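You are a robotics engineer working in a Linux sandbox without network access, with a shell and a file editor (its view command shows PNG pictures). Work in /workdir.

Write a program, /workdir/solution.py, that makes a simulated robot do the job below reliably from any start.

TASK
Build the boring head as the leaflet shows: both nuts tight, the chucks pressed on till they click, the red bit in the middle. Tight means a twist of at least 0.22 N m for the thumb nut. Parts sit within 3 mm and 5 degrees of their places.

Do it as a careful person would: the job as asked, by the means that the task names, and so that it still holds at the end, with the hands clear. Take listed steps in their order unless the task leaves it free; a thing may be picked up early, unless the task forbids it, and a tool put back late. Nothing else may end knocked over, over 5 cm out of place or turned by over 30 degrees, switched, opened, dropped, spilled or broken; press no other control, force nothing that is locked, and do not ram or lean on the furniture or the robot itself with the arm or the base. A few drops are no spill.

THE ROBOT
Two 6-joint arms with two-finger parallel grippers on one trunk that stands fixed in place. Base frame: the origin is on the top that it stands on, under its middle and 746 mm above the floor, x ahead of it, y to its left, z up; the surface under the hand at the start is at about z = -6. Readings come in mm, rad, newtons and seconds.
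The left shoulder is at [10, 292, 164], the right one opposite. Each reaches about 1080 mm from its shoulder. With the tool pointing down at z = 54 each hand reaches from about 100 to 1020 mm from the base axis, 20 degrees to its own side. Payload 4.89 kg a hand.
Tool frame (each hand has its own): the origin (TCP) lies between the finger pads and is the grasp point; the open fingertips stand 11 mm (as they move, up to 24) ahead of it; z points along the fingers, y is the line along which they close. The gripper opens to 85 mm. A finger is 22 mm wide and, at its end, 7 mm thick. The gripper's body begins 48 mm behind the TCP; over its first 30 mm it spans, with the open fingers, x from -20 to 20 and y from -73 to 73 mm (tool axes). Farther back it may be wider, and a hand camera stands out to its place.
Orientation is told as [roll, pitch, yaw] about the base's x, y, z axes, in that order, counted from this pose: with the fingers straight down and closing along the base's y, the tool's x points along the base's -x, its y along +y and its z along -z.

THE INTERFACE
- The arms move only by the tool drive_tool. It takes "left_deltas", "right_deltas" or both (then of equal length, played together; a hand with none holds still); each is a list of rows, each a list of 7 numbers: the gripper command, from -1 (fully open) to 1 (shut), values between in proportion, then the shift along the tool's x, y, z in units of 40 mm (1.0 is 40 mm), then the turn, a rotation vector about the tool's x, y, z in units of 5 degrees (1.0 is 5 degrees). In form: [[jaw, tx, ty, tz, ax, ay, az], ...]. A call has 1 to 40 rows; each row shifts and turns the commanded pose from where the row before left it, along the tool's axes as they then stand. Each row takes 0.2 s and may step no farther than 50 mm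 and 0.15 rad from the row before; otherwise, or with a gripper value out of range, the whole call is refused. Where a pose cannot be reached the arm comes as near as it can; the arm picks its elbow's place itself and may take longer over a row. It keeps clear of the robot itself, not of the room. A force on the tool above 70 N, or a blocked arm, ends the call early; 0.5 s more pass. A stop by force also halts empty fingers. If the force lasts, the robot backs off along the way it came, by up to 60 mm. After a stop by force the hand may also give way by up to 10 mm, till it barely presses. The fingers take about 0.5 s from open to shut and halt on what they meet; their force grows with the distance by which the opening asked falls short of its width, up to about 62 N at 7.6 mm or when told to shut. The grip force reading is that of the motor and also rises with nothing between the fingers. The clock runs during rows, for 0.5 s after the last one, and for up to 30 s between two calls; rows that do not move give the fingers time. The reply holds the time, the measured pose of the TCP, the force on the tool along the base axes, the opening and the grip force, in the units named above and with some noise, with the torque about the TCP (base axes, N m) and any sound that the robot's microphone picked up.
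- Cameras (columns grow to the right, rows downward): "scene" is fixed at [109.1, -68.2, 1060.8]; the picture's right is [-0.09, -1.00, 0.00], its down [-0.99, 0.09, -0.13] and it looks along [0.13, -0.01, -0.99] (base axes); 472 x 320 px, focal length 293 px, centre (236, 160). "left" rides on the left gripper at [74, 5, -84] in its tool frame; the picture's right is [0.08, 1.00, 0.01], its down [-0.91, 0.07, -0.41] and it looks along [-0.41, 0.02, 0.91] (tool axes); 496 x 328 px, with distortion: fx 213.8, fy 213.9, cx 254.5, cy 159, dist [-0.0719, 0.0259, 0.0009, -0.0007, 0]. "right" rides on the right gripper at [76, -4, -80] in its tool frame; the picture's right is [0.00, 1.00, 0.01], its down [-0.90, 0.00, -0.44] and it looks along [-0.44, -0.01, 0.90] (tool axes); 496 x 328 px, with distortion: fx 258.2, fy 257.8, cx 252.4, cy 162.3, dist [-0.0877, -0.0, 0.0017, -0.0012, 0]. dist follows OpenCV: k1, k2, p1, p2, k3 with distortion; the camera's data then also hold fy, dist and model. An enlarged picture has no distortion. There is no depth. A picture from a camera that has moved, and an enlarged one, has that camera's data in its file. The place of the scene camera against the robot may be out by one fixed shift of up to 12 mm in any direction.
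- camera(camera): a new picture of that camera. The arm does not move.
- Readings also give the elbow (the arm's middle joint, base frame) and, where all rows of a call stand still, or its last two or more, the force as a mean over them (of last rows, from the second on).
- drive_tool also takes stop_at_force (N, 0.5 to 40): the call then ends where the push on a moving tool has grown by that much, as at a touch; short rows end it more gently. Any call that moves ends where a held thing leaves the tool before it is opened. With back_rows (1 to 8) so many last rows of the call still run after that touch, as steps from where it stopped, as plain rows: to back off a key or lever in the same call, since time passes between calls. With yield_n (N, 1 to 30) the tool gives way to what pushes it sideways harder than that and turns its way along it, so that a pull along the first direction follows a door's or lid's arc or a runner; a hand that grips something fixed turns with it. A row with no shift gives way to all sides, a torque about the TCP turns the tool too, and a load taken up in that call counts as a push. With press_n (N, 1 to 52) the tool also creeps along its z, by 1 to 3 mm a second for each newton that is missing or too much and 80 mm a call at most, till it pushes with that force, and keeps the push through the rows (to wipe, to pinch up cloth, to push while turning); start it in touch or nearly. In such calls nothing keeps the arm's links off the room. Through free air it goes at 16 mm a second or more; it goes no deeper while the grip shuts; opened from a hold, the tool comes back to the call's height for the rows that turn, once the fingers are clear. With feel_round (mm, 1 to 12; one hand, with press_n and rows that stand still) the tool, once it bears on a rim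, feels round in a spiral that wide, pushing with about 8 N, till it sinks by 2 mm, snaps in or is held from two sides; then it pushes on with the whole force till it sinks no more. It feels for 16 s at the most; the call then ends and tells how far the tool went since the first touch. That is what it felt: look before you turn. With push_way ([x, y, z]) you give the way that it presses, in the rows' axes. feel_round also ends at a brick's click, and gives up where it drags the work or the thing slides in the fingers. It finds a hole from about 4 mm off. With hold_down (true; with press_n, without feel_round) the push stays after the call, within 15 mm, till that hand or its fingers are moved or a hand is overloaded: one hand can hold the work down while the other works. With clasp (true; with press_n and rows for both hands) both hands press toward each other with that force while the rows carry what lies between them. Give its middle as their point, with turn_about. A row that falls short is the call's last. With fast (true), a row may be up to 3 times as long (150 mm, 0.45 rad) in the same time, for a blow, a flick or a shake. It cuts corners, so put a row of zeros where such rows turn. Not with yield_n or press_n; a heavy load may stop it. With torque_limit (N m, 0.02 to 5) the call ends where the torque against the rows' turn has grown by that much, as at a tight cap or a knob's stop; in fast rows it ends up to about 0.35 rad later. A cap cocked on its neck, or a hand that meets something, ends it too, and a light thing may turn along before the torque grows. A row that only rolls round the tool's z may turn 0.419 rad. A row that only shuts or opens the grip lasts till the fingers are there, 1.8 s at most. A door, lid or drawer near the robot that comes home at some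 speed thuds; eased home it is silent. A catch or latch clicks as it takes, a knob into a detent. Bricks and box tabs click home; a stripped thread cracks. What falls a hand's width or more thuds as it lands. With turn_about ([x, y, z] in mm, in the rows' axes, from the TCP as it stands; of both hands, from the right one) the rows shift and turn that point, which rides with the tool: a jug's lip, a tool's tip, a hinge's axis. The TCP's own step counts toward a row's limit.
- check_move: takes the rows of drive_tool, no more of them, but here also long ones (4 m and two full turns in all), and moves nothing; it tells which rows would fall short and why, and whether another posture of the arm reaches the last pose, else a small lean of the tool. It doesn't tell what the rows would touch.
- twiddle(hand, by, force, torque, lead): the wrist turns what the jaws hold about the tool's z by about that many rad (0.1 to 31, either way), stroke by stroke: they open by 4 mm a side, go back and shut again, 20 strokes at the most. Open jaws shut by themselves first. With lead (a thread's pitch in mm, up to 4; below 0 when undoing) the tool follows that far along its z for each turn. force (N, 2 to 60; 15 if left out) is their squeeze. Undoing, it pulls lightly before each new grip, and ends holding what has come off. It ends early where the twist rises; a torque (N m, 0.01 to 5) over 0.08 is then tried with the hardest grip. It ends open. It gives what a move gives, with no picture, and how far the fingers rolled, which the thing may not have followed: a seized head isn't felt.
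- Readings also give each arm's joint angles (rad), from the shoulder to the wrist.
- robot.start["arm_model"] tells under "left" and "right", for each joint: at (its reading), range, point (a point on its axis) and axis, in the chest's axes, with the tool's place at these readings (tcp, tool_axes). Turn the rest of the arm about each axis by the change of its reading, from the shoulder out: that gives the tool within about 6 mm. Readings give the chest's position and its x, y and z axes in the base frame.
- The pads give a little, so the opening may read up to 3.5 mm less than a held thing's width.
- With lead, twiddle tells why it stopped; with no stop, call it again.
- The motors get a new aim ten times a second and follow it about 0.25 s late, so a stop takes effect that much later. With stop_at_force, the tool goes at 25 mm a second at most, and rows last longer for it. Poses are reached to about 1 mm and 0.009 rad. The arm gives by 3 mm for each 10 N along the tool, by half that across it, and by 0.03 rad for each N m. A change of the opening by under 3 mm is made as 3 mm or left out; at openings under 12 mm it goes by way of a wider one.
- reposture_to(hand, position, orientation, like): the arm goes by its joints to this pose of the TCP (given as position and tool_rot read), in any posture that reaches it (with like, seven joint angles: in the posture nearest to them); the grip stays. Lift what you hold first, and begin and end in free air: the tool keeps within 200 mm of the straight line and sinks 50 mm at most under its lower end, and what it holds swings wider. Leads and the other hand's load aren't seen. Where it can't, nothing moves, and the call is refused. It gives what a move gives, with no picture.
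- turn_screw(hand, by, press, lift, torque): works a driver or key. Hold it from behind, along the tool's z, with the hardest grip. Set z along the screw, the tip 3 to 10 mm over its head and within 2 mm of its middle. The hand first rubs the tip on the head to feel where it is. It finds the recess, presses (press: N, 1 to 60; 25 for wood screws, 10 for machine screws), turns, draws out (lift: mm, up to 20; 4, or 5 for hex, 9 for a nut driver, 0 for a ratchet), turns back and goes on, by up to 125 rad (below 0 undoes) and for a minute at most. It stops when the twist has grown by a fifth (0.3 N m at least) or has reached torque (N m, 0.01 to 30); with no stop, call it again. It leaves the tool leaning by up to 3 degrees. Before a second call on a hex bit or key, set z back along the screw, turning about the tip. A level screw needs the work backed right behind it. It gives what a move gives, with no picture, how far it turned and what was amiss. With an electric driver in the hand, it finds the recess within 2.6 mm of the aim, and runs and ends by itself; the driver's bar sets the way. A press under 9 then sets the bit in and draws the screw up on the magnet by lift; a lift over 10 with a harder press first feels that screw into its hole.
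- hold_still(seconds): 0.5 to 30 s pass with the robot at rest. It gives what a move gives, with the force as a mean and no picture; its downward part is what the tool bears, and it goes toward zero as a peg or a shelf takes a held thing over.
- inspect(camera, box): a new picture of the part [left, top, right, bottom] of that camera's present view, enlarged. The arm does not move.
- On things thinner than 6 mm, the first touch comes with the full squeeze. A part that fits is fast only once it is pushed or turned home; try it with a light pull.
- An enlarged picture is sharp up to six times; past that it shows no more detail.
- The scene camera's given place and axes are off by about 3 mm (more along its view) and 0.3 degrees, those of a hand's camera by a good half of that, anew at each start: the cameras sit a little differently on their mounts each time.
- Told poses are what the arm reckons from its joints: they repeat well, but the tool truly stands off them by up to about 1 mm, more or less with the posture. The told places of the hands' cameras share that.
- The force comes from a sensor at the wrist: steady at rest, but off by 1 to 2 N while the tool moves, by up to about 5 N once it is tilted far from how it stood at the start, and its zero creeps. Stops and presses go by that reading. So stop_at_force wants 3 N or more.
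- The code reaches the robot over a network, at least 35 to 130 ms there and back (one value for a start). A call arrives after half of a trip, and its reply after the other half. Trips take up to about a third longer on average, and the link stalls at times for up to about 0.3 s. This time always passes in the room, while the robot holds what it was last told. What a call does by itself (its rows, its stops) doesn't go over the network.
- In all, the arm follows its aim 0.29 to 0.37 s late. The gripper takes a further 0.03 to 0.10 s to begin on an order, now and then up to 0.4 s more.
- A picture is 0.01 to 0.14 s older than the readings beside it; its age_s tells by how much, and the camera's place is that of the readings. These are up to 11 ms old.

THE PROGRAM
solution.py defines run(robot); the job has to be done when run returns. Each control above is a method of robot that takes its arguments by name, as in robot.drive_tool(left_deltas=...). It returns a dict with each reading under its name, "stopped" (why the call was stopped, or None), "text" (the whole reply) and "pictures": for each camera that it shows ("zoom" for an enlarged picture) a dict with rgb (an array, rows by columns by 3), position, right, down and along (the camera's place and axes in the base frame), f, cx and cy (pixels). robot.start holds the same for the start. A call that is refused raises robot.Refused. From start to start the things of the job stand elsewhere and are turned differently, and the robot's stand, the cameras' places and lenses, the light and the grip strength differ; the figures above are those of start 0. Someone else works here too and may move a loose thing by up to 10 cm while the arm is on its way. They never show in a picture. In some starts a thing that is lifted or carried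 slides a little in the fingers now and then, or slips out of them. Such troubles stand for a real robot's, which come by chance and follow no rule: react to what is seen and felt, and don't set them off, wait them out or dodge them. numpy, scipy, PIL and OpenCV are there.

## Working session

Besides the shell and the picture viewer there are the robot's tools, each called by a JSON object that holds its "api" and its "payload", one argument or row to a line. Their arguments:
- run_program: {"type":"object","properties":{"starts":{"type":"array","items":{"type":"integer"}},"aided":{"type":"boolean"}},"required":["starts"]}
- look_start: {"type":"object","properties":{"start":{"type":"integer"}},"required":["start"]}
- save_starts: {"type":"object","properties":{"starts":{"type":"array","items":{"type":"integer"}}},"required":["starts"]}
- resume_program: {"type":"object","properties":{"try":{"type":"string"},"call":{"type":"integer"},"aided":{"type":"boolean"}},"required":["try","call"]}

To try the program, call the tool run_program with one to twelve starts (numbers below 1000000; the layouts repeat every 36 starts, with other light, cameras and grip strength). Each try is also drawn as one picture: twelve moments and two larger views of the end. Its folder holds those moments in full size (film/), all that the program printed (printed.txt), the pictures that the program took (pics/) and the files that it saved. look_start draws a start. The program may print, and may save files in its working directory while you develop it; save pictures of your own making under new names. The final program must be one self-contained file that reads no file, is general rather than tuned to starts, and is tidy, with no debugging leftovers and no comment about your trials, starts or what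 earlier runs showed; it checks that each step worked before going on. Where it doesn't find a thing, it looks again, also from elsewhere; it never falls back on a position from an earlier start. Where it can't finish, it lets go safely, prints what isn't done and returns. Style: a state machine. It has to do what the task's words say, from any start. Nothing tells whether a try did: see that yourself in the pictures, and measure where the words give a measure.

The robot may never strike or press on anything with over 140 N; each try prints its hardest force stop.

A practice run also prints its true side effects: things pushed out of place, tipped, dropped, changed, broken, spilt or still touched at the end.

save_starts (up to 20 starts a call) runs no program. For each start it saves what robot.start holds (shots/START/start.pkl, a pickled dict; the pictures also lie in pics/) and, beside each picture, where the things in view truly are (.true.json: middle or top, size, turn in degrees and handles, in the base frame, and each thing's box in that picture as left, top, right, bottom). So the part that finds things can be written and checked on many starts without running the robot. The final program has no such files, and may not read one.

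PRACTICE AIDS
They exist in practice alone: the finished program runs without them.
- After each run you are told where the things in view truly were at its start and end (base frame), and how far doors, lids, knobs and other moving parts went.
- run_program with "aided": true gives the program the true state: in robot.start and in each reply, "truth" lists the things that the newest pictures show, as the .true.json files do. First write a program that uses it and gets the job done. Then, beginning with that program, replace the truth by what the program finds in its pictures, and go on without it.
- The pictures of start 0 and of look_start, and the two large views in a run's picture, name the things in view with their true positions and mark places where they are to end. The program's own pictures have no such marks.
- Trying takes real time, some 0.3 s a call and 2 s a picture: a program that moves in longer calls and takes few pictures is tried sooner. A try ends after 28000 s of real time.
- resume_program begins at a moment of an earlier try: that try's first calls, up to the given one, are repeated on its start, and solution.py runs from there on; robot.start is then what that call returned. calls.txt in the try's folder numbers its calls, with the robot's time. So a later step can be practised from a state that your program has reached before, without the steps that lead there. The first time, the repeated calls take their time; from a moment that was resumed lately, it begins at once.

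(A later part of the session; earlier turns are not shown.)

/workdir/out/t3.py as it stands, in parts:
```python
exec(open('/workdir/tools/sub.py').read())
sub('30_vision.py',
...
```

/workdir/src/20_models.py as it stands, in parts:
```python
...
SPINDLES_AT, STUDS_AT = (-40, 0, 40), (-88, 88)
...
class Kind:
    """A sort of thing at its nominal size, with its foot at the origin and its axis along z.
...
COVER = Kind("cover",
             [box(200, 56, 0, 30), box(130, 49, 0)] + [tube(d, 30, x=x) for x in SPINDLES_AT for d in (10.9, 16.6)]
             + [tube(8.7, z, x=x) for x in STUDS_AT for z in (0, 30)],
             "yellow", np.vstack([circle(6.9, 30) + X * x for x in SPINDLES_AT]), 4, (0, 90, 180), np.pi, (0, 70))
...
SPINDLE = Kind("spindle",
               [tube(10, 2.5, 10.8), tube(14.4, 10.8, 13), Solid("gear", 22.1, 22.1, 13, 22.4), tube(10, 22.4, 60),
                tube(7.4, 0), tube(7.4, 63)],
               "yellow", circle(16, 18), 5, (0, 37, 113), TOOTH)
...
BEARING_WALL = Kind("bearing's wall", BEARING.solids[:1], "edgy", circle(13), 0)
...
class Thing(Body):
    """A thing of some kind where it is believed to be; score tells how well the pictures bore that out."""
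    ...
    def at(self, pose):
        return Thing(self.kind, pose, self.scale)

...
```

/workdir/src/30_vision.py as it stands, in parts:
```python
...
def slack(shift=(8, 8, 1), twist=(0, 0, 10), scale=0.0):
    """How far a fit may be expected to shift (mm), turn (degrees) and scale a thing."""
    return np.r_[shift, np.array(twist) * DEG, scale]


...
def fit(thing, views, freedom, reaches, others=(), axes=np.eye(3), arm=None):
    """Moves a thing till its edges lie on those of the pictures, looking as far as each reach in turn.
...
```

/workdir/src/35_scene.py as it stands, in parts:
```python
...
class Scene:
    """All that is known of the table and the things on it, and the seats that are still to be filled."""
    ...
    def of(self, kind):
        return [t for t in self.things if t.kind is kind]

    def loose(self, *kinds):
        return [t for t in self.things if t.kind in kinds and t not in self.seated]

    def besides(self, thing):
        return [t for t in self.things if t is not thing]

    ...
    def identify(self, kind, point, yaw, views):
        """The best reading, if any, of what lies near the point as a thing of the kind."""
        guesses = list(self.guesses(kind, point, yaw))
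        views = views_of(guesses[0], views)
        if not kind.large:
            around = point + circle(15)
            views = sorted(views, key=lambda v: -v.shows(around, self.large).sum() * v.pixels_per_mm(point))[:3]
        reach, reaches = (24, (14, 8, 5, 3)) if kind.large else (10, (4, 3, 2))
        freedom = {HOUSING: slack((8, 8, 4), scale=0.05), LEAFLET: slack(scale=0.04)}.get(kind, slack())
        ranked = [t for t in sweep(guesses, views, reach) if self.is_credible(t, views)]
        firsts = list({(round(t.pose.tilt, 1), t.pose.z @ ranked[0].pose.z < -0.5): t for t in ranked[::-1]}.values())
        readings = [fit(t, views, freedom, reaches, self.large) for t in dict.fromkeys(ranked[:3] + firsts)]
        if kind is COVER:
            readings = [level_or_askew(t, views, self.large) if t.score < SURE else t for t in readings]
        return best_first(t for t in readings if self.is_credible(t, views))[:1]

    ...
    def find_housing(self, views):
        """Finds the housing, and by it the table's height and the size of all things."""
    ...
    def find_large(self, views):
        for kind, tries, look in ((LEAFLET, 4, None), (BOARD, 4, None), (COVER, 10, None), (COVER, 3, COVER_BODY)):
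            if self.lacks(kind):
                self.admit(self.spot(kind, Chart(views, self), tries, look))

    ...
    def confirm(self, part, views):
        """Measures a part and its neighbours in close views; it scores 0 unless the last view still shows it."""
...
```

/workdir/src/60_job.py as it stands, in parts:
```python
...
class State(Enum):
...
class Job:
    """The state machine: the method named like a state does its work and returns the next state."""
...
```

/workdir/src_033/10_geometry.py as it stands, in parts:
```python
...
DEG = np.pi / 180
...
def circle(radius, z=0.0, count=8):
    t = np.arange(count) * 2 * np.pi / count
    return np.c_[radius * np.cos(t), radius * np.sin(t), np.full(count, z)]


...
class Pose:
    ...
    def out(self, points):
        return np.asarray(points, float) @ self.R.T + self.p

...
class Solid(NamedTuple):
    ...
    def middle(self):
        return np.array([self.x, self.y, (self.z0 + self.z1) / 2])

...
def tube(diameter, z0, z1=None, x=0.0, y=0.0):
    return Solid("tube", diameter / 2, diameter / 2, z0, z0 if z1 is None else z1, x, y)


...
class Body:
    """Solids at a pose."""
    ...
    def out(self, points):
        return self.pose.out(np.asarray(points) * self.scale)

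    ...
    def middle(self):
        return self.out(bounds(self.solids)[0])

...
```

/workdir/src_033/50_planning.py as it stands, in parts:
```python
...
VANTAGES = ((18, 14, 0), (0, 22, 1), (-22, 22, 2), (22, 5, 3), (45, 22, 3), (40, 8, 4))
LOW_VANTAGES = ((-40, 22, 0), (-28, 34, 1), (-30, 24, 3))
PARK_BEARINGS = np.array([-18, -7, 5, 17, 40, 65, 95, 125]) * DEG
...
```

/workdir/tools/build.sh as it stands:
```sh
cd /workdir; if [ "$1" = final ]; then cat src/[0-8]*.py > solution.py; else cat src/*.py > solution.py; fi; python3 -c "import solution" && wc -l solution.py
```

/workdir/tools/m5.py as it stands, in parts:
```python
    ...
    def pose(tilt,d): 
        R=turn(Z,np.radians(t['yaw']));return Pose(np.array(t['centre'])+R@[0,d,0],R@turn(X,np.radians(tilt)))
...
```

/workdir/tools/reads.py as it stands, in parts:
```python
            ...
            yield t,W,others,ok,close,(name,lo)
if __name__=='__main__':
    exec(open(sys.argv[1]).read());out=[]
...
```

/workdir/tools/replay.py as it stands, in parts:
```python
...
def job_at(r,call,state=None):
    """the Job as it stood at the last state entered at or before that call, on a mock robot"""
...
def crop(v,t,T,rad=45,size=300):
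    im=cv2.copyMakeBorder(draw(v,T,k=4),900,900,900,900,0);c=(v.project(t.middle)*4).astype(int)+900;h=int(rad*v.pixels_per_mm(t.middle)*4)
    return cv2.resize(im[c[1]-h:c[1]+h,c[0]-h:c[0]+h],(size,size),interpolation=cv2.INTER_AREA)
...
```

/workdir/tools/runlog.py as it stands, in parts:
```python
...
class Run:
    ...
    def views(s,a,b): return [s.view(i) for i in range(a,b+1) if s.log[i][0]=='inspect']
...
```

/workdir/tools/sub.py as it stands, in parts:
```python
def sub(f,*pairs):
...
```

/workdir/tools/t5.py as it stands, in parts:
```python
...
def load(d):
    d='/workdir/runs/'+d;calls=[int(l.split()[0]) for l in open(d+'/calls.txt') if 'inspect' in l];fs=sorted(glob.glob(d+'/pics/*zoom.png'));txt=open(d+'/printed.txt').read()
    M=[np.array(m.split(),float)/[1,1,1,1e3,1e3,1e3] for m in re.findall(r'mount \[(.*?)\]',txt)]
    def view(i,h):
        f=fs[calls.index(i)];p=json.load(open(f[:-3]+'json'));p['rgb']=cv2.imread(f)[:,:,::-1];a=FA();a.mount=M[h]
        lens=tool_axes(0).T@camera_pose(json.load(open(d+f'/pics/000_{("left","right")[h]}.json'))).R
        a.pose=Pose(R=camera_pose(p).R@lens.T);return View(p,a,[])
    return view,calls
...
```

```bash
cd /workdir; export OMP_NUM_THREADS=1 OPENBLAS_NUM_THREADS=1; cat > /tmp/e.py <<'EOF'
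exec(open('/workdir/tools/sub.py').read())
sub('35_scene.py','''        if not kind.large:
            readings += self.identify(kind, part.out(kind.mark.mean(0)), 0, views)
''','''        for x in SPINDLES_AT if kind is COVER else [0]:
            readings += self.identify(kind, part.out(kind.mark.mean(0) + x * X), part.pose.yaw, views)
''')
sub('50_planning.py','''LOW_VANTAGES = ((-40, 22, 0), (-28, 34, 1), (-30, 24, 3))''','''LOW_VANTAGES = ((-44, 33, 0), (-37, 33, 3), (-28, 34, 7), (-30, 24, 10))''')
EOF
python3 /tmp/e.py; sh tools/build.sh; cat > /tmp/a.py <<'EOF'
exec(open('/workdir/tools/replay.py').read())
def T(t): return f"{t.kind.name} {t.score:.2f} {t.middle} t{t.pose.tilt/DEG:.0f} y{t.pose.yaw/DEG:.0f}"
for name in ['033_start123']+sorted(d.split('/')[-1] for d in glob.glob('/workdir/runs/032_*'))[:5]:
    r=Run(name);S=pickle.load(open(r.d+'/scenes.pkl','rb'));n=0
    for a,b in zip(S,S[1:]):
        me=[t for t in b[3] if t[6]]
        if a[1] in('EXAMINE','SEARCH') and me and me[0][0]=='cover':
            V=r.views(a[0]+1,b[0])
            if len(V)!=2 or n>2: continue
            j=job_at(r,a[0],a[1]);c=j.scene.of(COVER)
            if not c: continue
            n+=1;t0=time.time();j.scene.confirm(c[0],V);o=Thing(COVER,Pose(*me[0][1:3]),me[0][3]);o.score=me[0][4];print(name,a[0],T(c[0]),'| was',T(o),round(time.time()-t0,1))
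EOF
python3 /tmp/a.py; cat tools/exp.sh; cat > exp/peer.py <<'EOF'

# experiment: look under every gear
def _ch(j):
    g = [t for t in j.scene.loose(SPINDLE) if t not in j.peered_under]
    if not g: return State.FINISH
    j.part = g[0]; return State.PEER
Job.choose = _ch
EOF
sh tools/exp.sh peer
```

```text
2000 solution.py
033_start123 429 cover 0.88 [ 443.38 -166.6    13.64] t0 y102 | was cover 0.88 [ 443.37 -166.57   13.66] t0 y102 1.4
033_start123 550 cover 0.91 [375.13 -84.87  22.9 ] t5 y80 | was cover 0.49 [381.68 -46.69  23.57] t6 y80 1.4
033_start123 559 cover 0.52 [375.37 -84.22  25.15] t173 y80 | was cover 0.49 [381.66 -46.58  23.57] t6 y80 1.3
032_start107 409 cover 0.86 [ 394.12 -135.45    5.93] t0 y76 | was cover 0.86 [ 394.22 -135.39    5.97] t0 y76 1.5
032_start107 449 cover 0.88 [ 362.27 -142.92    5.93] t0 y83 | was cover 0.88 [ 362.37 -142.86    5.97] t0 y83 1.7
032_start107 471 cover 0.43 [ 263.47 -172.14    5.93] t0 y86 | was cover 0.40 [ 262.06 -174.08   39.77] t0 y86 1.1
032_start72 315 cover 0.84 [490.3   -5.66   7.68] t0 y77 | was cover 0.84 [490.26  -5.74   7.72] t0 y77 1.4
032_start72 351 cover 0.75 [427.56 -86.46   7.68] t180 y84 | was cover 0.75 [427.55 -86.51   7.72] t180 y84 1.5
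032_start72 366 cover 0.74 [ 375.6  -158.06    7.68] t180 y83 | was cover 0.74 [ 375.58 -158.15    7.72] t180 y83 1.5
032_start74 340 cover 0.87 [522.94 151.88   7.32] t0 y59 | was cover 0.87 [522.88 151.88   7.28] t0 y59 1.3
032_start74 562 cover 0.41 [149.9  410.27  19.65] t90 y90 | was cover 0.42 [148.62 416.51  31.26] t98 y91 1.3
032_start74 716 cover 0.86 [445.95  67.49  15.33] t19 y84 | was cover 0.63 [450.53  67.06  13.88] t0 y84 1.4
032_start75 325 cover 0.85 [ 442.67 -167.45   10.28] t1 y64 | was cover 0.85 [ 442.83 -167.6     9.75] t0 y64 1.6
032_start75 363 cover 0.91 [412.83 -91.14   9.75] t0 y94 | was cover 0.91 [412.84 -91.12   9.75] t0 y94 1.6
032_start75 399 cover 0.86 [409.76 -90.9    9.75] t0 y89 | was cover 0.86 [409.73 -90.98   9.75] t0 y89 1.7
032_start77 370 cover 0.86 [442.47 -80.04   8.35] t0 y136 | was cover 0.86 [442.46 -80.07   8.35] t0 y136 1.3
032_start77 406 cover 0.88 [355.81 -39.42  13.54] t10 y87 | was cover 0.88 [355.6  -39.46  13.8 ] t11 y87 1.5
032_start77 415 cover 0.89 [355.28 -39.67  13.8 ] t11 y87 | was cover 0.89 [355.26 -39.69  13.8 ] t11 y87 1.4
cd /workdir; cat src/*.py exp/$1.py > solution.py; python3 -c "import solution"
```

{"api": "run_program", "payload": {
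  "starts": [162,198,234,270,306,342],
  "aided": true
}}

```text
start 162: the program ran to its end; ended at 217 s after 129 calls; force stops 0; side effects: none; picture: runs/034_start162/film.png
truly, at the start (base frame, mm): ball bearing middle [463.0, 97.0, 0.0], turned -21.0 degrees; geared spindle middle [463.0, 97.0, 27.0], turned 114.0 degrees; ball bearing middle [220.0, 78.0, 0.0], turned 101.0 degrees; geared spindle middle [462.0, 7.0, 26.0], turned 40.0 degrees; ball bearing middle [471.0, 203.0, 0.0], turned 66.0 degrees; geared spindle middle [239.0, 182.0, 26.0], turned 154.0 degrees; black dowel bit middle [251.0, -278.0, 34.0], turned -104.0 degrees; red dowel bit middle [231.0, -358.0, 34.0], turned -104.0 degrees; black dowel bit middle [241.0, -318.0, 34.0], turned -104.0 degrees; gear cover middle [369.0, -53.0, 9.0], turned -108.0 degrees; thick washer middle [275.0, -184.0, 23.0], turned -104.0 degrees; thick washer middle [264.0, -228.0, 23.0], turned -104.0 degrees; quick chuck middle [443.0, -131.0, 4.0], turned -176.0 degrees; quick chuck middle [459.0, -71.0, 4.0], turned 93.0 degrees; quick chuck middle [76.0, -146.0, 4.0], turned -120.0 degrees; thumb nut middle [185.0, 335.0, 2.0], turned -151.0 degrees
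truly, at the end (base frame, mm): ball bearing middle [463.0, 97.0, 0.0], turned -21.0 degrees; geared spindle middle [463.0, 97.0, 27.0], turned 114.0 degrees; ball bearing middle [220.0, 78.0, 0.0], turned 101.0 degrees; geared spindle middle [462.0, 7.0, 26.0], turned 40.0 degrees; ball bearing middle [471.0, 203.0, 0.0], turned 66.0 degrees; geared spindle middle [239.0, 182.0, 26.0], turned 154.0 degrees; black dowel bit middle [251.0, -278.0, 34.0], turned -104.0 degrees; red dowel bit middle [231.0, -358.0, 34.0], turned -104.0 degrees; black dowel bit middle [241.0, -318.0, 34.0], turned -104.0 degrees; gear cover middle [369.0, -53.0, 9.0], turned -108.0 degrees; thick washer middle [275.0, -184.0, 23.0], turned -104.0 degrees; thick washer middle [264.0, -228.0, 23.0], turned -104.0 degrees; quick chuck middle [443.0, -131.0, 4.0], turned -176.0 degrees; quick chuck middle [459.0, -71.0, 4.0], turned 93.0 degrees; quick chuck middle [76.0, -146.0, 4.0], turned -120.0 degrees; thumb nut middle [416.0, -208.0, 2.0], turned 107.0 degrees

start 198: the program ran to its end; ended at 230 s after 129 calls; force stops 0; side effects: none; picture: runs/034_start198/film.png
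truly, at the start (base frame, mm): ball bearing middle [462.0, 96.0, 0.0], turned -21.0 degrees; geared spindle middle [462.0, 96.0, 27.0], turned 114.0 degrees; ball bearing middle [220.0, 78.0, 0.0], turned 101.0 degrees; geared spindle middle [462.0, 7.0, 26.0], turned 40.0 degrees; ball bearing middle [471.0, 203.0, 0.0], turned 66.0 degrees; geared spindle middle [239.0, 182.0, 26.0], turned 154.0 degrees; black dowel bit middle [251.0, -278.0, 34.0], turned -104.0 degrees; red dowel bit middle [231.0, -358.0, 34.0], turned -104.0 degrees; black dowel bit middle [241.0, -318.0, 34.0], turned -104.0 degrees; gear cover middle [369.0, -53.0, 9.0], turned -108.0 degrees; quick chuck middle [444.0, -131.0, 4.0], turned -176.0 degrees; quick chuck middle [459.0, -71.0, 4.0], turned 93.0 degrees; quick chuck middle [76.0, -146.0, 4.0], turned -120.0 degrees; thumb nut middle [185.0, 335.0, 2.0], turned -151.0 degrees; thumb nut middle [416.0, -208.0, 2.0], turned 107.0 degrees; head leaflet middle [613.0, -5.0, 118.0], turned -104.0 degrees
truly, at the end (base frame, mm): ball bearing middle [462.0, 96.0, 0.0], turned -21.0 degrees; geared spindle middle [462.0, 96.0, 27.0], turned 114.0 degrees; geared spindle middle [462.0, 7.0, 26.0], turned 40.0 degrees; ball bearing middle [471.0, 203.0, 0.0], turned 66.0 degrees; geared spindle middle [239.0, 182.0, 26.0], turned 154.0 degrees; black dowel bit middle [251.0, -278.0, 34.0], turned -104.0 degrees; red dowel bit middle [231.0, -358.0, 34.0], turned -104.0 degrees; black dowel bit middle [241.0, -318.0, 34.0], turned -104.0 degrees; gear cover middle [369.0, -53.0, 9.0], turned -108.0 degrees; thick washer middle [275.0, -184.0, 23.0], turned -104.0 degrees; thick washer middle [264.0, -228.0, 23.0], turned -104.0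 degrees; quick chuck middle [444.0, -131.0, 4.0], turned -176.0 degrees; quick chuck middle [459.0, -71.0, 4.0], turned 93.0 degrees; thumb nut middle [185.0, 335.0, 2.0], turned -151.0 degrees; thumb nut middle [416.0, -208.0, 2.0], turned 107.0 degrees

start 234: the program ran to its end; ended at 214 s after 128 calls; force stops 0; side effects: none; picture: runs/034_start234/film.png
truly, at the start (base frame, mm): geared spindle middle [461.0, 96.0, 27.0], turned 114.0 degrees; ball bearing middle [220.0, 78.0, 0.0], turned 101.0 degrees; geared spindle middle [462.0, 7.0, 26.0], turned 40.0 degrees; ball bearing middle [471.0, 203.0, 0.0], turned 66.0 degrees; geared spindle middle [239.0, 182.0, 26.0], turned 154.0 degrees; black dowel bit middle [251.0, -278.0, 34.0], turned -104.0 degrees; red dowel bit middle [231.0, -358.0, 34.0], turned -104.0 degrees; black dowel bit middle [241.0, -318.0, 34.0], turned -104.0 degrees; gear cover middle [369.0, -53.0, 9.0], turned -108.0 degrees; thick washer middle [275.0, -184.0, 23.0], turned -104.0 degrees; thick washer middle [264.0, -228.0, 23.0], turned -104.0 degrees; quick chuck middle [444.0, -131.0, 4.0], turned -176.0 degrees; quick chuck middle [459.0, -71.0, 4.0], turned 93.0 degrees; quick chuck middle [76.0, -146.0, 4.0], turned -120.0 degrees; thumb nut middle [185.0, 335.0, 2.0], turned -151.0 degrees; thumb nut middle [416.0, -208.0, 2.0], turned 107.0 degrees
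truly, at the end (base frame, mm): ball bearing middle [461.0, 96.0, 0.0], turned -21.0 degrees; geared spindle middle [461.0, 96.0, 27.0], turned 114.0 degrees; ball bearing middle [220.0, 78.0, 0.0], turned 101.0 degrees; geared spindle middle [462.0, 7.0, 26.0], turned 40.0 degrees; ball bearing middle [471.0, 203.0, 0.0], turned 66.0 degrees; geared spindle middle [239.0, 182.0, 26.0], turned 154.0 degrees; black dowel bit middle [251.0, -278.0, 34.0], turned -104.0 degrees; red dowel bit middle [231.0, -358.0, 34.0], turned -104.0 degrees; black dowel bit middle [241.0, -318.0, 34.0], turned -104.0 degrees; gear cover middle [369.0, -53.0, 9.0], turned -108.0 degrees; thick washer middle [275.0, -184.0, 23.0], turned -104.0 degrees; thick washer middle [264.0, -228.0, 23.0], turned -104.0 degrees; quick chuck middle [444.0, -131.0, 4.0], turned -176.0 degrees; quick chuck middle [459.0, -71.0, 4.0], turned 93.0 degrees; quick chuck middle [76.0, -146.0, 4.0], turned -120.0 degrees; thumb nut middle [416.0, -208.0, 2.0], turned 107.0 degrees

start 270: the program ran to its end; ended at 214 s after 128 calls; force stops 0; side effects: none; picture: runs/034_start270/film.png
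truly, at the start (base frame, mm): ball bearing middle [463.0, 97.0, 0.0], turned -21.0 degrees; geared spindle middle [463.0, 97.0, 27.0], turned 114.0 degrees; ball bearing middle [220.0, 78.0, 0.0], turned 101.0 degrees; geared spindle middle [462.0, 7.0, 26.0], turned 40.0 degrees; ball bearing middle [471.0, 203.0, 0.0], turned 66.0 degrees; geared spindle middle [239.0, 182.0, 26.0], turned 154.0 degrees; black dowel bit middle [251.0, -278.0, 34.0], turned -104.0 degrees; red dowel bit middle [231.0, -358.0, 34.0], turned -104.0 degrees; black dowel bit middle [241.0, -318.0, 34.0], turned -104.0 degrees; gear cover middle [369.0, -53.0, 9.0], turned -108.0 degrees; thick washer middle [275.0, -184.0, 23.0], turned -104.0 degrees; thick washer middle [264.0, -228.0, 23.0], turned -104.0 degrees; quick chuck middle [443.0, -131.0, 4.0], turned -176.0 degrees; quick chuck middle [459.0, -71.0, 4.0], turned 93.0 degrees; thumb nut middle [416.0, -208.0, 2.0], turned 107.0 degrees; head leaflet middle [613.0, -5.0, 118.0], turned -104.0 degrees
truly, at the end (base frame, mm): ball bearing middle [463.0, 97.0, 0.0], turned -21.0 degrees; geared spindle middle [463.0, 97.0, 27.0], turned 114.0 degrees; ball bearing middle [220.0, 78.0, 0.0], turned 101.0 degrees; geared spindle middle [462.0, 7.0, 26.0], turned 40.0 degrees; ball bearing middle [471.0, 203.0, 0.0], turned 66.0 degrees; geared spindle middle [239.0, 182.0, 26.0], turned 154.0 degrees; black dowel bit middle [251.0, -278.0, 34.0], turned -104.0 degrees; red dowel bit middle [231.0, -358.0, 34.0], turned -104.0 degrees; black dowel bit middle [241.0, -318.0, 34.0], turned -104.0 degrees; gear cover middle [369.0, -53.0, 9.0], turned -108.0 degrees; thick washer middle [275.0, -184.0, 23.0], turned -104.0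 degrees; thick washer middle [264.0, -228.0, 23.0], turned -104.0 degrees; quick chuck middle [443.0, -131.0, 4.0], turned -176.0 degrees; quick chuck middle [459.0, -71.0, 4.0], turned 93.0 degrees; thumb nut middle [416.0, -208.0, 2.0], turned 107.0 degrees

start 306: the program ran to its end; ended at 222 s after 128 calls; force stops 0; side effects: none; picture: runs/034_start306/film.png
truly, at the start (base frame, mm): ball bearing middle [463.0, 97.0, 0.0], turned -21.0 degrees; geared spindle middle [463.0, 97.0, 27.0], turned 114.0 degrees; ball bearing middle [220.0, 78.0, 0.0], turned 101.0 degrees; geared spindle middle [462.0, 7.0, 26.0], turned 40.0 degrees; ball bearing middle [471.0, 203.0, 0.0], turned 66.0 degrees; geared spindle middle [239.0, 182.0, 26.0], turned 154.0 degrees; black dowel bit middle [251.0, -278.0, 34.0], turned -104.0 degrees; red dowel bit middle [231.0, -358.0, 34.0], turned -104.0 degrees; black dowel bit middle [241.0, -318.0, 34.0], turned -104.0 degrees; gear cover middle [369.0, -53.0, 9.0], turned -108.0 degrees; quick chuck middle [444.0, -131.0, 4.0], turned -176.0 degrees; quick chuck middle [459.0, -71.0, 4.0], turned 93.0 degrees; quick chuck middle [76.0, -146.0, 4.0], turned -120.0 degrees; thumb nut middle [185.0, 335.0, 2.0], turned -151.0 degrees; thumb nut middle [416.0, -208.0, 2.0], turned 107.0 degrees; head leaflet middle [613.0, -5.0, 118.0], turned -104.0 degrees
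truly, at the end (base frame, mm): ball bearing middle [463.0, 97.0, 0.0], turned -21.0 degrees; geared spindle middle [463.0, 97.0, 27.0], turned 114.0 degrees; ball bearing middle [220.0, 78.0, 0.0], turned 101.0 degrees; geared spindle middle [462.0, 7.0, 26.0], turned 40.0 degrees; ball bearing middle [471.0, 203.0, 0.0], turned 66.0 degrees; geared spindle middle [239.0, 182.0, 26.0], turned 154.0 degrees; black dowel bit middle [251.0, -278.0, 34.0], turned -104.0 degrees; red dowel bit middle [231.0, -358.0, 34.0], turned -104.0 degrees; black dowel bit middle [241.0, -318.0, 34.0], turned -104.0 degrees; gear cover middle [369.0, -53.0, 9.0], turned -108.0 degrees; thick washer middle [275.0, -184.0, 23.0], turned -104.0 degrees; thick washer middle [264.0, -228.0, 23.0], turned -104.0 degrees; quick chuck middle [444.0, -131.0, 4.0], turned -176.0 degrees; quick chuck middle [459.0, -71.0, 4.0], turned 93.0 degrees; thumb nut middle [185.0, 335.0, 2.0], turned -151.0 degrees; thumb nut middle [416.0, -208.0, 2.0], turned 107.0 degrees

start 342: the program ran to its end; ended at 31 s after 44 calls; force stops 0; side effects: none; picture: runs/034_start342/film.png
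truly, at the start (base frame, mm): ball bearing middle [462.0, 96.0, 0.0], turned -21.0 degrees; geared spindle middle [462.0, 96.0, 27.0], turned 114.0 degrees; ball bearing middle [220.0, 78.0, 0.0], turned 101.0 degrees; geared spindle middle [462.0, 7.0, 26.0], turned 40.0 degrees; ball bearing middle [471.0, 203.0, 0.0], turned 66.0 degrees; geared spindle middle [239.0, 182.0, 26.0], turned 154.0 degrees; black dowel bit middle [251.0, -278.0, 34.0], turned -104.0 degrees; red dowel bit middle [231.0, -358.0, 34.0], turned -104.0 degrees; black dowel bit middle [241.0, -318.0, 34.0], turned -104.0 degrees; gear cover middle [369.0, -53.0, 9.0], turned -108.0 degrees; thick washer middle [275.0, -184.0, 23.0], turned -104.0 degrees; thick washer middle [264.0, -228.0, 23.0], turned -104.0 degrees; quick chuck middle [444.0, -131.0, 4.0], turned -176.0 degrees; quick chuck middle [459.0, -72.0, 4.0], turned 93.0 degrees; quick chuck middle [76.0, -146.0, 4.0], turned -120.0 degrees; thumb nut middle [185.0, 335.0, 2.0], turned -151.0 degrees
truly, at the end (base frame, mm): geared spindle middle [462.0, 96.0, 27.0], turned 114.0 degrees; ball bearing middle [220.0, 78.0, 0.0], turned 101.0 degrees; geared spindle middle [462.0, 7.0, 26.0], turned 40.0 degrees; ball bearing middle [471.0, 203.0, 0.0], turned 66.0 degrees; geared spindle middle [239.0, 182.0, 26.0], turned 154.0 degrees; black dowel bit middle [251.0, -278.0, 34.0], turned -104.0 degrees; red dowel bit middle [231.0, -358.0, 34.0], turned -104.0 degrees; black dowel bit middle [241.0, -318.0, 34.0], turned -104.0 degrees; gear cover middle [369.0, -53.0, 9.0], turned -108.0 degrees; thick washer middle [275.0, -184.0, 23.0], turned -104.0 degrees; thick washer middle [264.0, -228.0, 23.0], turned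 -104.0 degrees; quick chuck middle [444.0, -131.0, 4.0], turned -176.0 degrees; quick chuck middle [459.0, -72.0, 4.0], turned 93.0 degrees; quick chuck middle [76.0, -146.0, 4.0], turned -120.0 degrees; thumb nut middle [185.0, 335.0, 2.0], turned -151.0 degrees; thumb nut middle [416.0, -208.0, 2.0], turned 107.0 degrees
```

```bash
cd /workdir; export OMP_NUM_THREADS=1 OPENBLAS_NUM_THREADS=1; sh tools/build.sh; grep -v "^$" runs/034_start342/printed.txt | cut -c1-200 | tail -30; grep -h "find_bearing_on\|PEER:\|     x" runs/034*/printed.txt | cut -c1-120
```

```text
2000 solution.py
0s #2 >SURVEY l 
Traceback (most recent call last):
  File "solution.py", line 1996, in run
    global JOB; JOB = Job(rec); JOB.run()
                                ~~~~~~~^^
  File "solution.py", line 1543, in run
    state = getattr(self, state.name.lower())()
  File "solution.py", line 1971, in g
    r = f(self, *a, **k)
  File "solution.py", line 1671, in survey
    self.lost_at = self.housing.middle
                   ^^^^^^^^^^^^
  File "solution.py", line 1557, in housing
    return self.scene.of(HOUSING)[0]
           ~~~~~~~~~~~~~~~~~~~~~~^^^
IndexError: list index out of range
END sim 31s real 135s cpu 40s
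   fit find_bearing_on spindle 0.56 [239.4 182.3  26. ] t0 y7 moved [ 0.  -0.1  0.1]
   fit find_bearing_on bearing's wall 0.30 [239.3 182.5  -0.7] t0 y7 moved [-0.   0.2 -0.5]
   fit find_bearing_on spindle 0.58 [462.1   7.1  25.3] t0 y6 moved [0.3 0.2 0.2]
   fit find_bearing_on bearing's wall 0.26 [461.6   7.1  -0.7] t0 y6 moved [-0.5 -0.   0.1]
   fit find_bearing_on spindle 0.57 [463.4  97.   26.7] t0 y13 moved [0.3 0.3 0.4]
   fit find_bearing_on bearing's wall 0.65 [463.4  96.9  -0.6] t0 y13 moved [-0.  -0.1 -1.1]
   fit find_bearing_on spindle 0.61 [239.  182.2  26.3] t0 y8 moved [ 0.6  0.1 -0.2]
   fit find_bearing_on bearing's wall 0.34 [239.5 182.   -0.9] t0 y8 moved [ 0.5 -0.2 -1. ]
   fit find_bearing_on spindle 0.61 [461.8   6.4  26.4] t0 y6 moved [ 1.1 -0.5 -0.7]
   fit find_bearing_on bearing's wall 0.20 [461.6   6.4   0.1] t0 y6 moved [-0.1  0.  -0.1]
   fit find_bearing_on spindle 0.61 [462.6  96.4  27.2] t0 y14 moved [0.9 0.6 0.2]
   fit find_bearing_on bearing's wall 0.56 [462.4  96.4  -0.2] t0 y14 moved [-0.2 -0.  -1.3]
   fit find_bearing_on spindle 0.59 [461.4   6.9  26.3] t0 y8 moved [ 0.6 -0.7 -0.1]
   fit find_bearing_on bearing's wall 0.32 [461.5   6.7  -0.8] t0 y8 moved [ 0.1 -0.1 -0.8]
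   fit find_bearing_on spindle 0.62 [239.  182.2  26.8] t0 y7 moved [ 1.3 -0.3 -0.1]
   fit find_bearing_on bearing's wall 0.33 [239.2 182.1   0.2] t0 y7 moved [ 0.2 -0.1 -0.4]
   fit find_bearing_on spindle 0.55 [460.5  96.2  27.5] t0 y14 moved [ 0.7 -0.4 -0.1]
   fit find_bearing_on bearing's wall 0.55 [460.5  96.4   1.1] t0 y14 moved [-0.   0.1 -0.1]
   fit find_bearing_on spindle 0.63 [461.3   6.4  26.7] t0 y7 moved [ 0.6  0.1 -0.6]
   fit find_bearing_on bearing's wall 0.29 [461.5   6.2  -0.2] t0 y7 moved [ 0.2 -0.2 -0.7]
   fit find_bearing_on spindle 0.64 [238.7 181.8  26.1] t0 y7 moved [ 0.3 -0.1 -0.9]
   fit find_bearing_on bearing's wall 0.21 [238.6 181.8   0.1] t0 y7 moved [-0.   0.   0.3]
   fit find_bearing_on spindle 0.58 [462.5  96.3  27.3] t0 y13 moved [ 0.3 -0.  -1.3]
   fit find_bearing_on bearing's wall 0.40 [462.3  96.4   0.8] t0 y13 moved [-0.2  0.  -0.3]
   fit find_bearing_on spindle 0.60 [461.2   6.2  25.9] t0 y6 moved [ 0.6  0.8 -0.2]
   fit find_bearing_on bearing's wall 0.23 [461.    6.3  -0.6] t0 y6 moved [-0.2  0.1 -0.2]
   fit find_bearing_on spindle 0.59 [238.8 181.9  26.6] t0 y8 moved [0.6 0.3 0.1]
   fit find_bearing_on bearing's wall 0.25 [238.7 182.   -0.1] t0 y8 moved [-0.1  0.1 -0.4]
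   fit find_bearing_on spindle 0.53 [462.2  95.7  27.5] t0 y13 moved [ 0.5 -0.2 -0.3]
   fit find_bearing_on bearing's wall 0.33 [462.2  95.8   1.3] t0 y13 moved [-0.   0.1  0.1]
```

```bash
cd /workdir; export OMP_NUM_THREADS=1 OPENBLAS_NUM_THREADS=1; cat > /tmp/a.py <<'EOF'
exec(open('/workdir/tools/replay.py').read())
def T(t): return f"{t.kind.name} {t.score:.2f} {t.middle} t{t.pose.tilt/DEG:.0f} y{t.pose.yaw/DEG:.0f} s{t.scale:.3f}"
r=Run('034_start342');V=r.views(0,len(r.log)-1);s=Scene();s.find_housing(V);print([T(t) for t in s.things]);s.find_large(V);print([T(t) for t in s.things])
EOF
python3 /tmp/a.py & cat > tools/peers.py <<'EOF'
exec(open('/workdir/tools/replay.py').read())
def peers(names):
    out=[]
    for name in names:
        r=Run(name);S=pickle.load(open(r.d+'/scenes.pkl','rb'))
        idx=[i for i,e in enumerate(S) if e[1]=='PEER'][:3]
        for i in idx:
            c=S[i][0];nxt=S[i+1][0];j=job_at(r,c,'PEER');V=r.views(c+1,nxt)
            true=int(name.split('start')[1])%36==18 and norm(j.part.middle[:2]-[461,96])<10
            out.append((name,j,V,true))
    return out
LOW=[f'034_start{n}' for n in (162,198,234,270,306)];OLD=['027_start90','028_start82','033_start126','033_start129']
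if __name__=='__main__':
    ims=[]
    for name,j,V,true in peers(LOW):
        for v in (V*2)[:2]:
            w=Thing(BEARING_WALL,j.part.pose,1);im=crop(v,w,[],28,220)[::-1,::-1][20:190].copy();cv2.putText(im,name[-3:]+(' T' if true else ''),(3,164),0,.5,(0,0,255),1);ims.append(im)
    ims+=[ims[0]*0]*(-len(ims)%6)
    cv2.imwrite('/workdir/out/peers.png',np.vstack([np.hstack(ims[i:i+6]) for i in range(0,len(ims),6)]))
EOF
python3 tools/peers.py; wait
```

```text
['housing 0.58 [272.54   4.69  37.21] t0 y76 s1.026']
['leaflet 0.62 [595.94   0.49 120.98] t60 y167 s0.935', 'board 0.67 [389.84 253.53   3.76] t0 y76 s1.026', 'board 0.59 [ 255.1  -268.91    6.94] t0 y76 s1.026', 'cover 0.59 [275.6    4.2    8.57] t180 y76 s1.026']
```

View /workdir/out/peers.png

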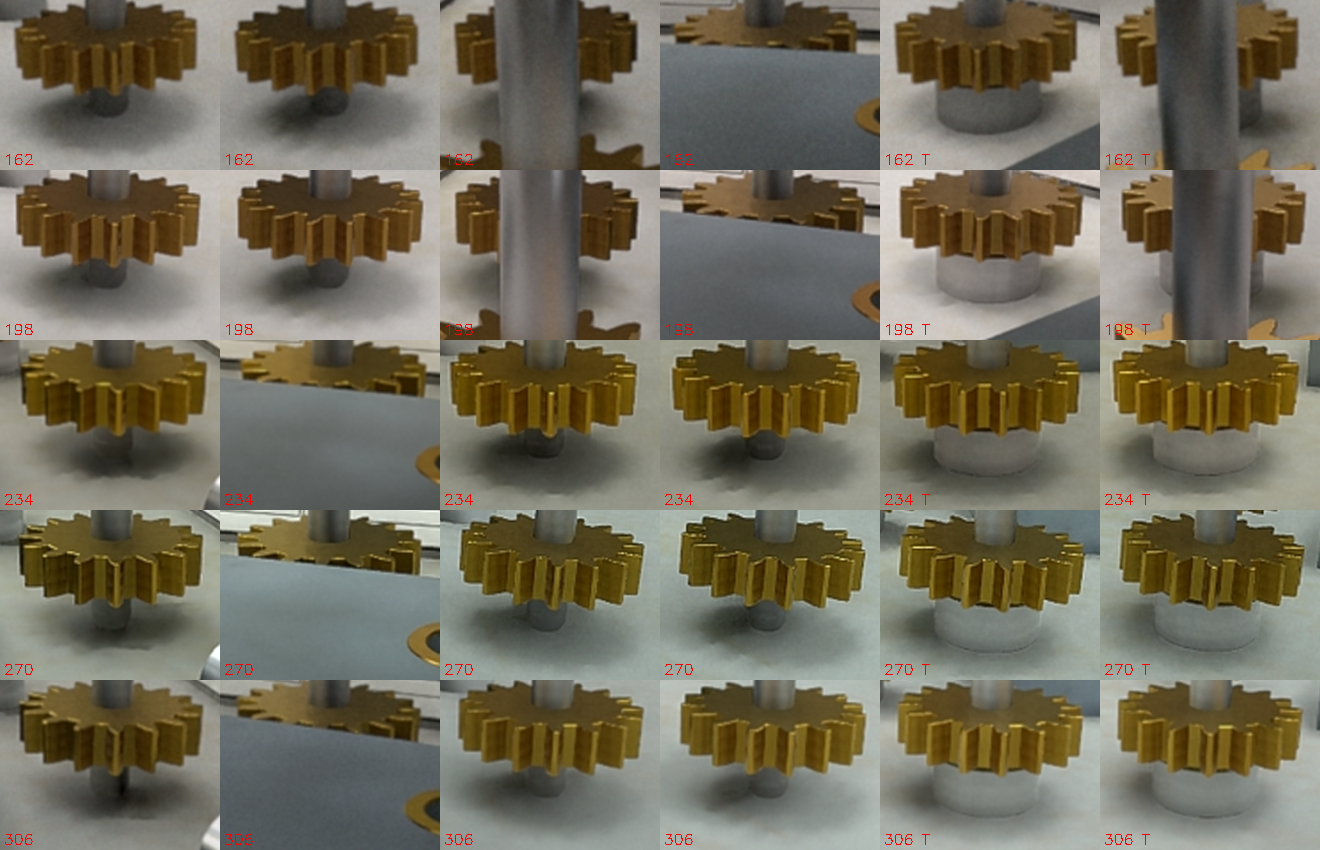

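```bash
cd /workdir; export OMP_NUM_THREADS=1 OPENBLAS_NUM_THREADS=1; cat > /tmp/a.py <<'EOF'
__name__='x';exec(open('/workdir/tools/peers.py').read())
J=Kind('j',[tube(10,2.5,10.8),tube(7.4,0)],'edgy',circle(13),0,slants=(0,0))
W=Kind('w',[tube(26,0,9)],'edgy',circle(13),0,slants=(0,0))
W2=Kind('w',[tube(26,0,12)],'edgy',circle(13),0,slants=(0,0))
for name,j,V,true in peers(LOW+OLD):
    sc=j.scene;o=sc.besides(j.part);seen=fit(j.part.at(j.part.pose),V,slack((2,2,1)),(4,3,2),o);gear=Body(seen.pose,SPINDLE.solids[2:3],sc.scale*1.0)
    big=Body(seen.pose,[tube(48,12,23)],sc.scale)
    def ev(K,v,g): return fit(Thing(K,seen.pose,sc.scale),v,slack((.5,.5,1)),(3,2),o+[g]).score
    print(name[-3:],'T' if true else ' ',[f'{ev(K,V,g):.2f}' for g in (gear,big) for K in (W2,J)],'|',[f'{ev(K,[v],big):.2f}' for v in V for K in (W2,J)])
EOF
python3 /tmp/a.py
```

```text
162   ['0.28', '0.35', '0.29', '0.31'] | ['0.22', '0.27', '0.25', '0.26']
162   ['0.24', '0.00', '0.26', '0.00'] | ['0.26', '0.00', '0.00', '0.00']
162 T ['0.61', '0.12', '0.63', '0.12'] | ['0.63', '0.12', '0.29', '0.00']
198   ['0.31', '0.35', '0.32', '0.29'] | ['0.26', '0.27', '0.26', '0.28']
198   ['0.21', '0.00', '0.23', '0.00'] | ['0.23', '0.00', '0.00', '0.00']
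198 T ['0.53', '0.13', '0.54', '0.13'] | ['0.55', '0.13', '0.25', '0.00']
234   ['0.31', '0.25', '0.30', '0.15'] | ['0.30', '0.15', '0.00', '0.00']
234   ['0.30', '0.36', '0.30', '0.38'] | ['0.28', '0.33', '0.31', '0.32']
234 T ['0.52', '0.16', '0.52', '0.14'] | ['0.44', '0.11', '0.48', '0.10']
270   ['0.27', '0.31', '0.31', '0.24'] | ['0.31', '0.24', '0.00', '0.00']
270   ['0.22', '0.37', '0.22', '0.38'] | ['0.20', '0.33', '0.21', '0.32']
270 T ['0.45', '0.14', '0.45', '0.13'] | ['0.43', '0.15', '0.40', '0.09']
306   ['0.22', '0.17', '0.27', '0.16'] | ['0.27', '0.16', '0.00', '0.00']
306   ['0.26', '0.31', '0.24', '0.31'] | ['0.16', '0.24', '0.24', '0.30']
306 T ['0.37', '0.09', '0.36', '0.09'] | ['0.36', '0.08', '0.34', '0.07']
t90   ['0.26', '0.12', '0.21', '0.00'] | ['0.09', '0.00', '0.20', '0.00']
t90 T ['0.45', '0.13', '0.47', '0.00'] | ['0.38', '0.00', '0.38', '0.00']
t82   ['0.31', '0.24', '0.32', '0.00'] | ['0.22', '0.00', '0.26', '0.00']
t82   ['0.29', '0.16', '0.34', '0.00'] | ['0.29', '0.00', '0.25', '0.00']
t82   ['0.24', '0.17', '0.23', '0.00'] | ['0.22', '0.00', '0.17', '0.00']
126   ['0.44', '0.26', '0.41', '0.00'] | ['0.39', '0.00', '0.29', '0.00']
129   ['0.31', '0.17', '0.25', '0.00'] | ['0.24', '0.00', '0.21', '0.00']
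129   ['0.21', '0.29', '0.16', '0.00'] | ['0.16', '0.00', '0.10', '0.00']
129   ['0.27', '0.34', '0.18', '0.00'] | ['0.14', '0.00', '0.16', '0.00']
```

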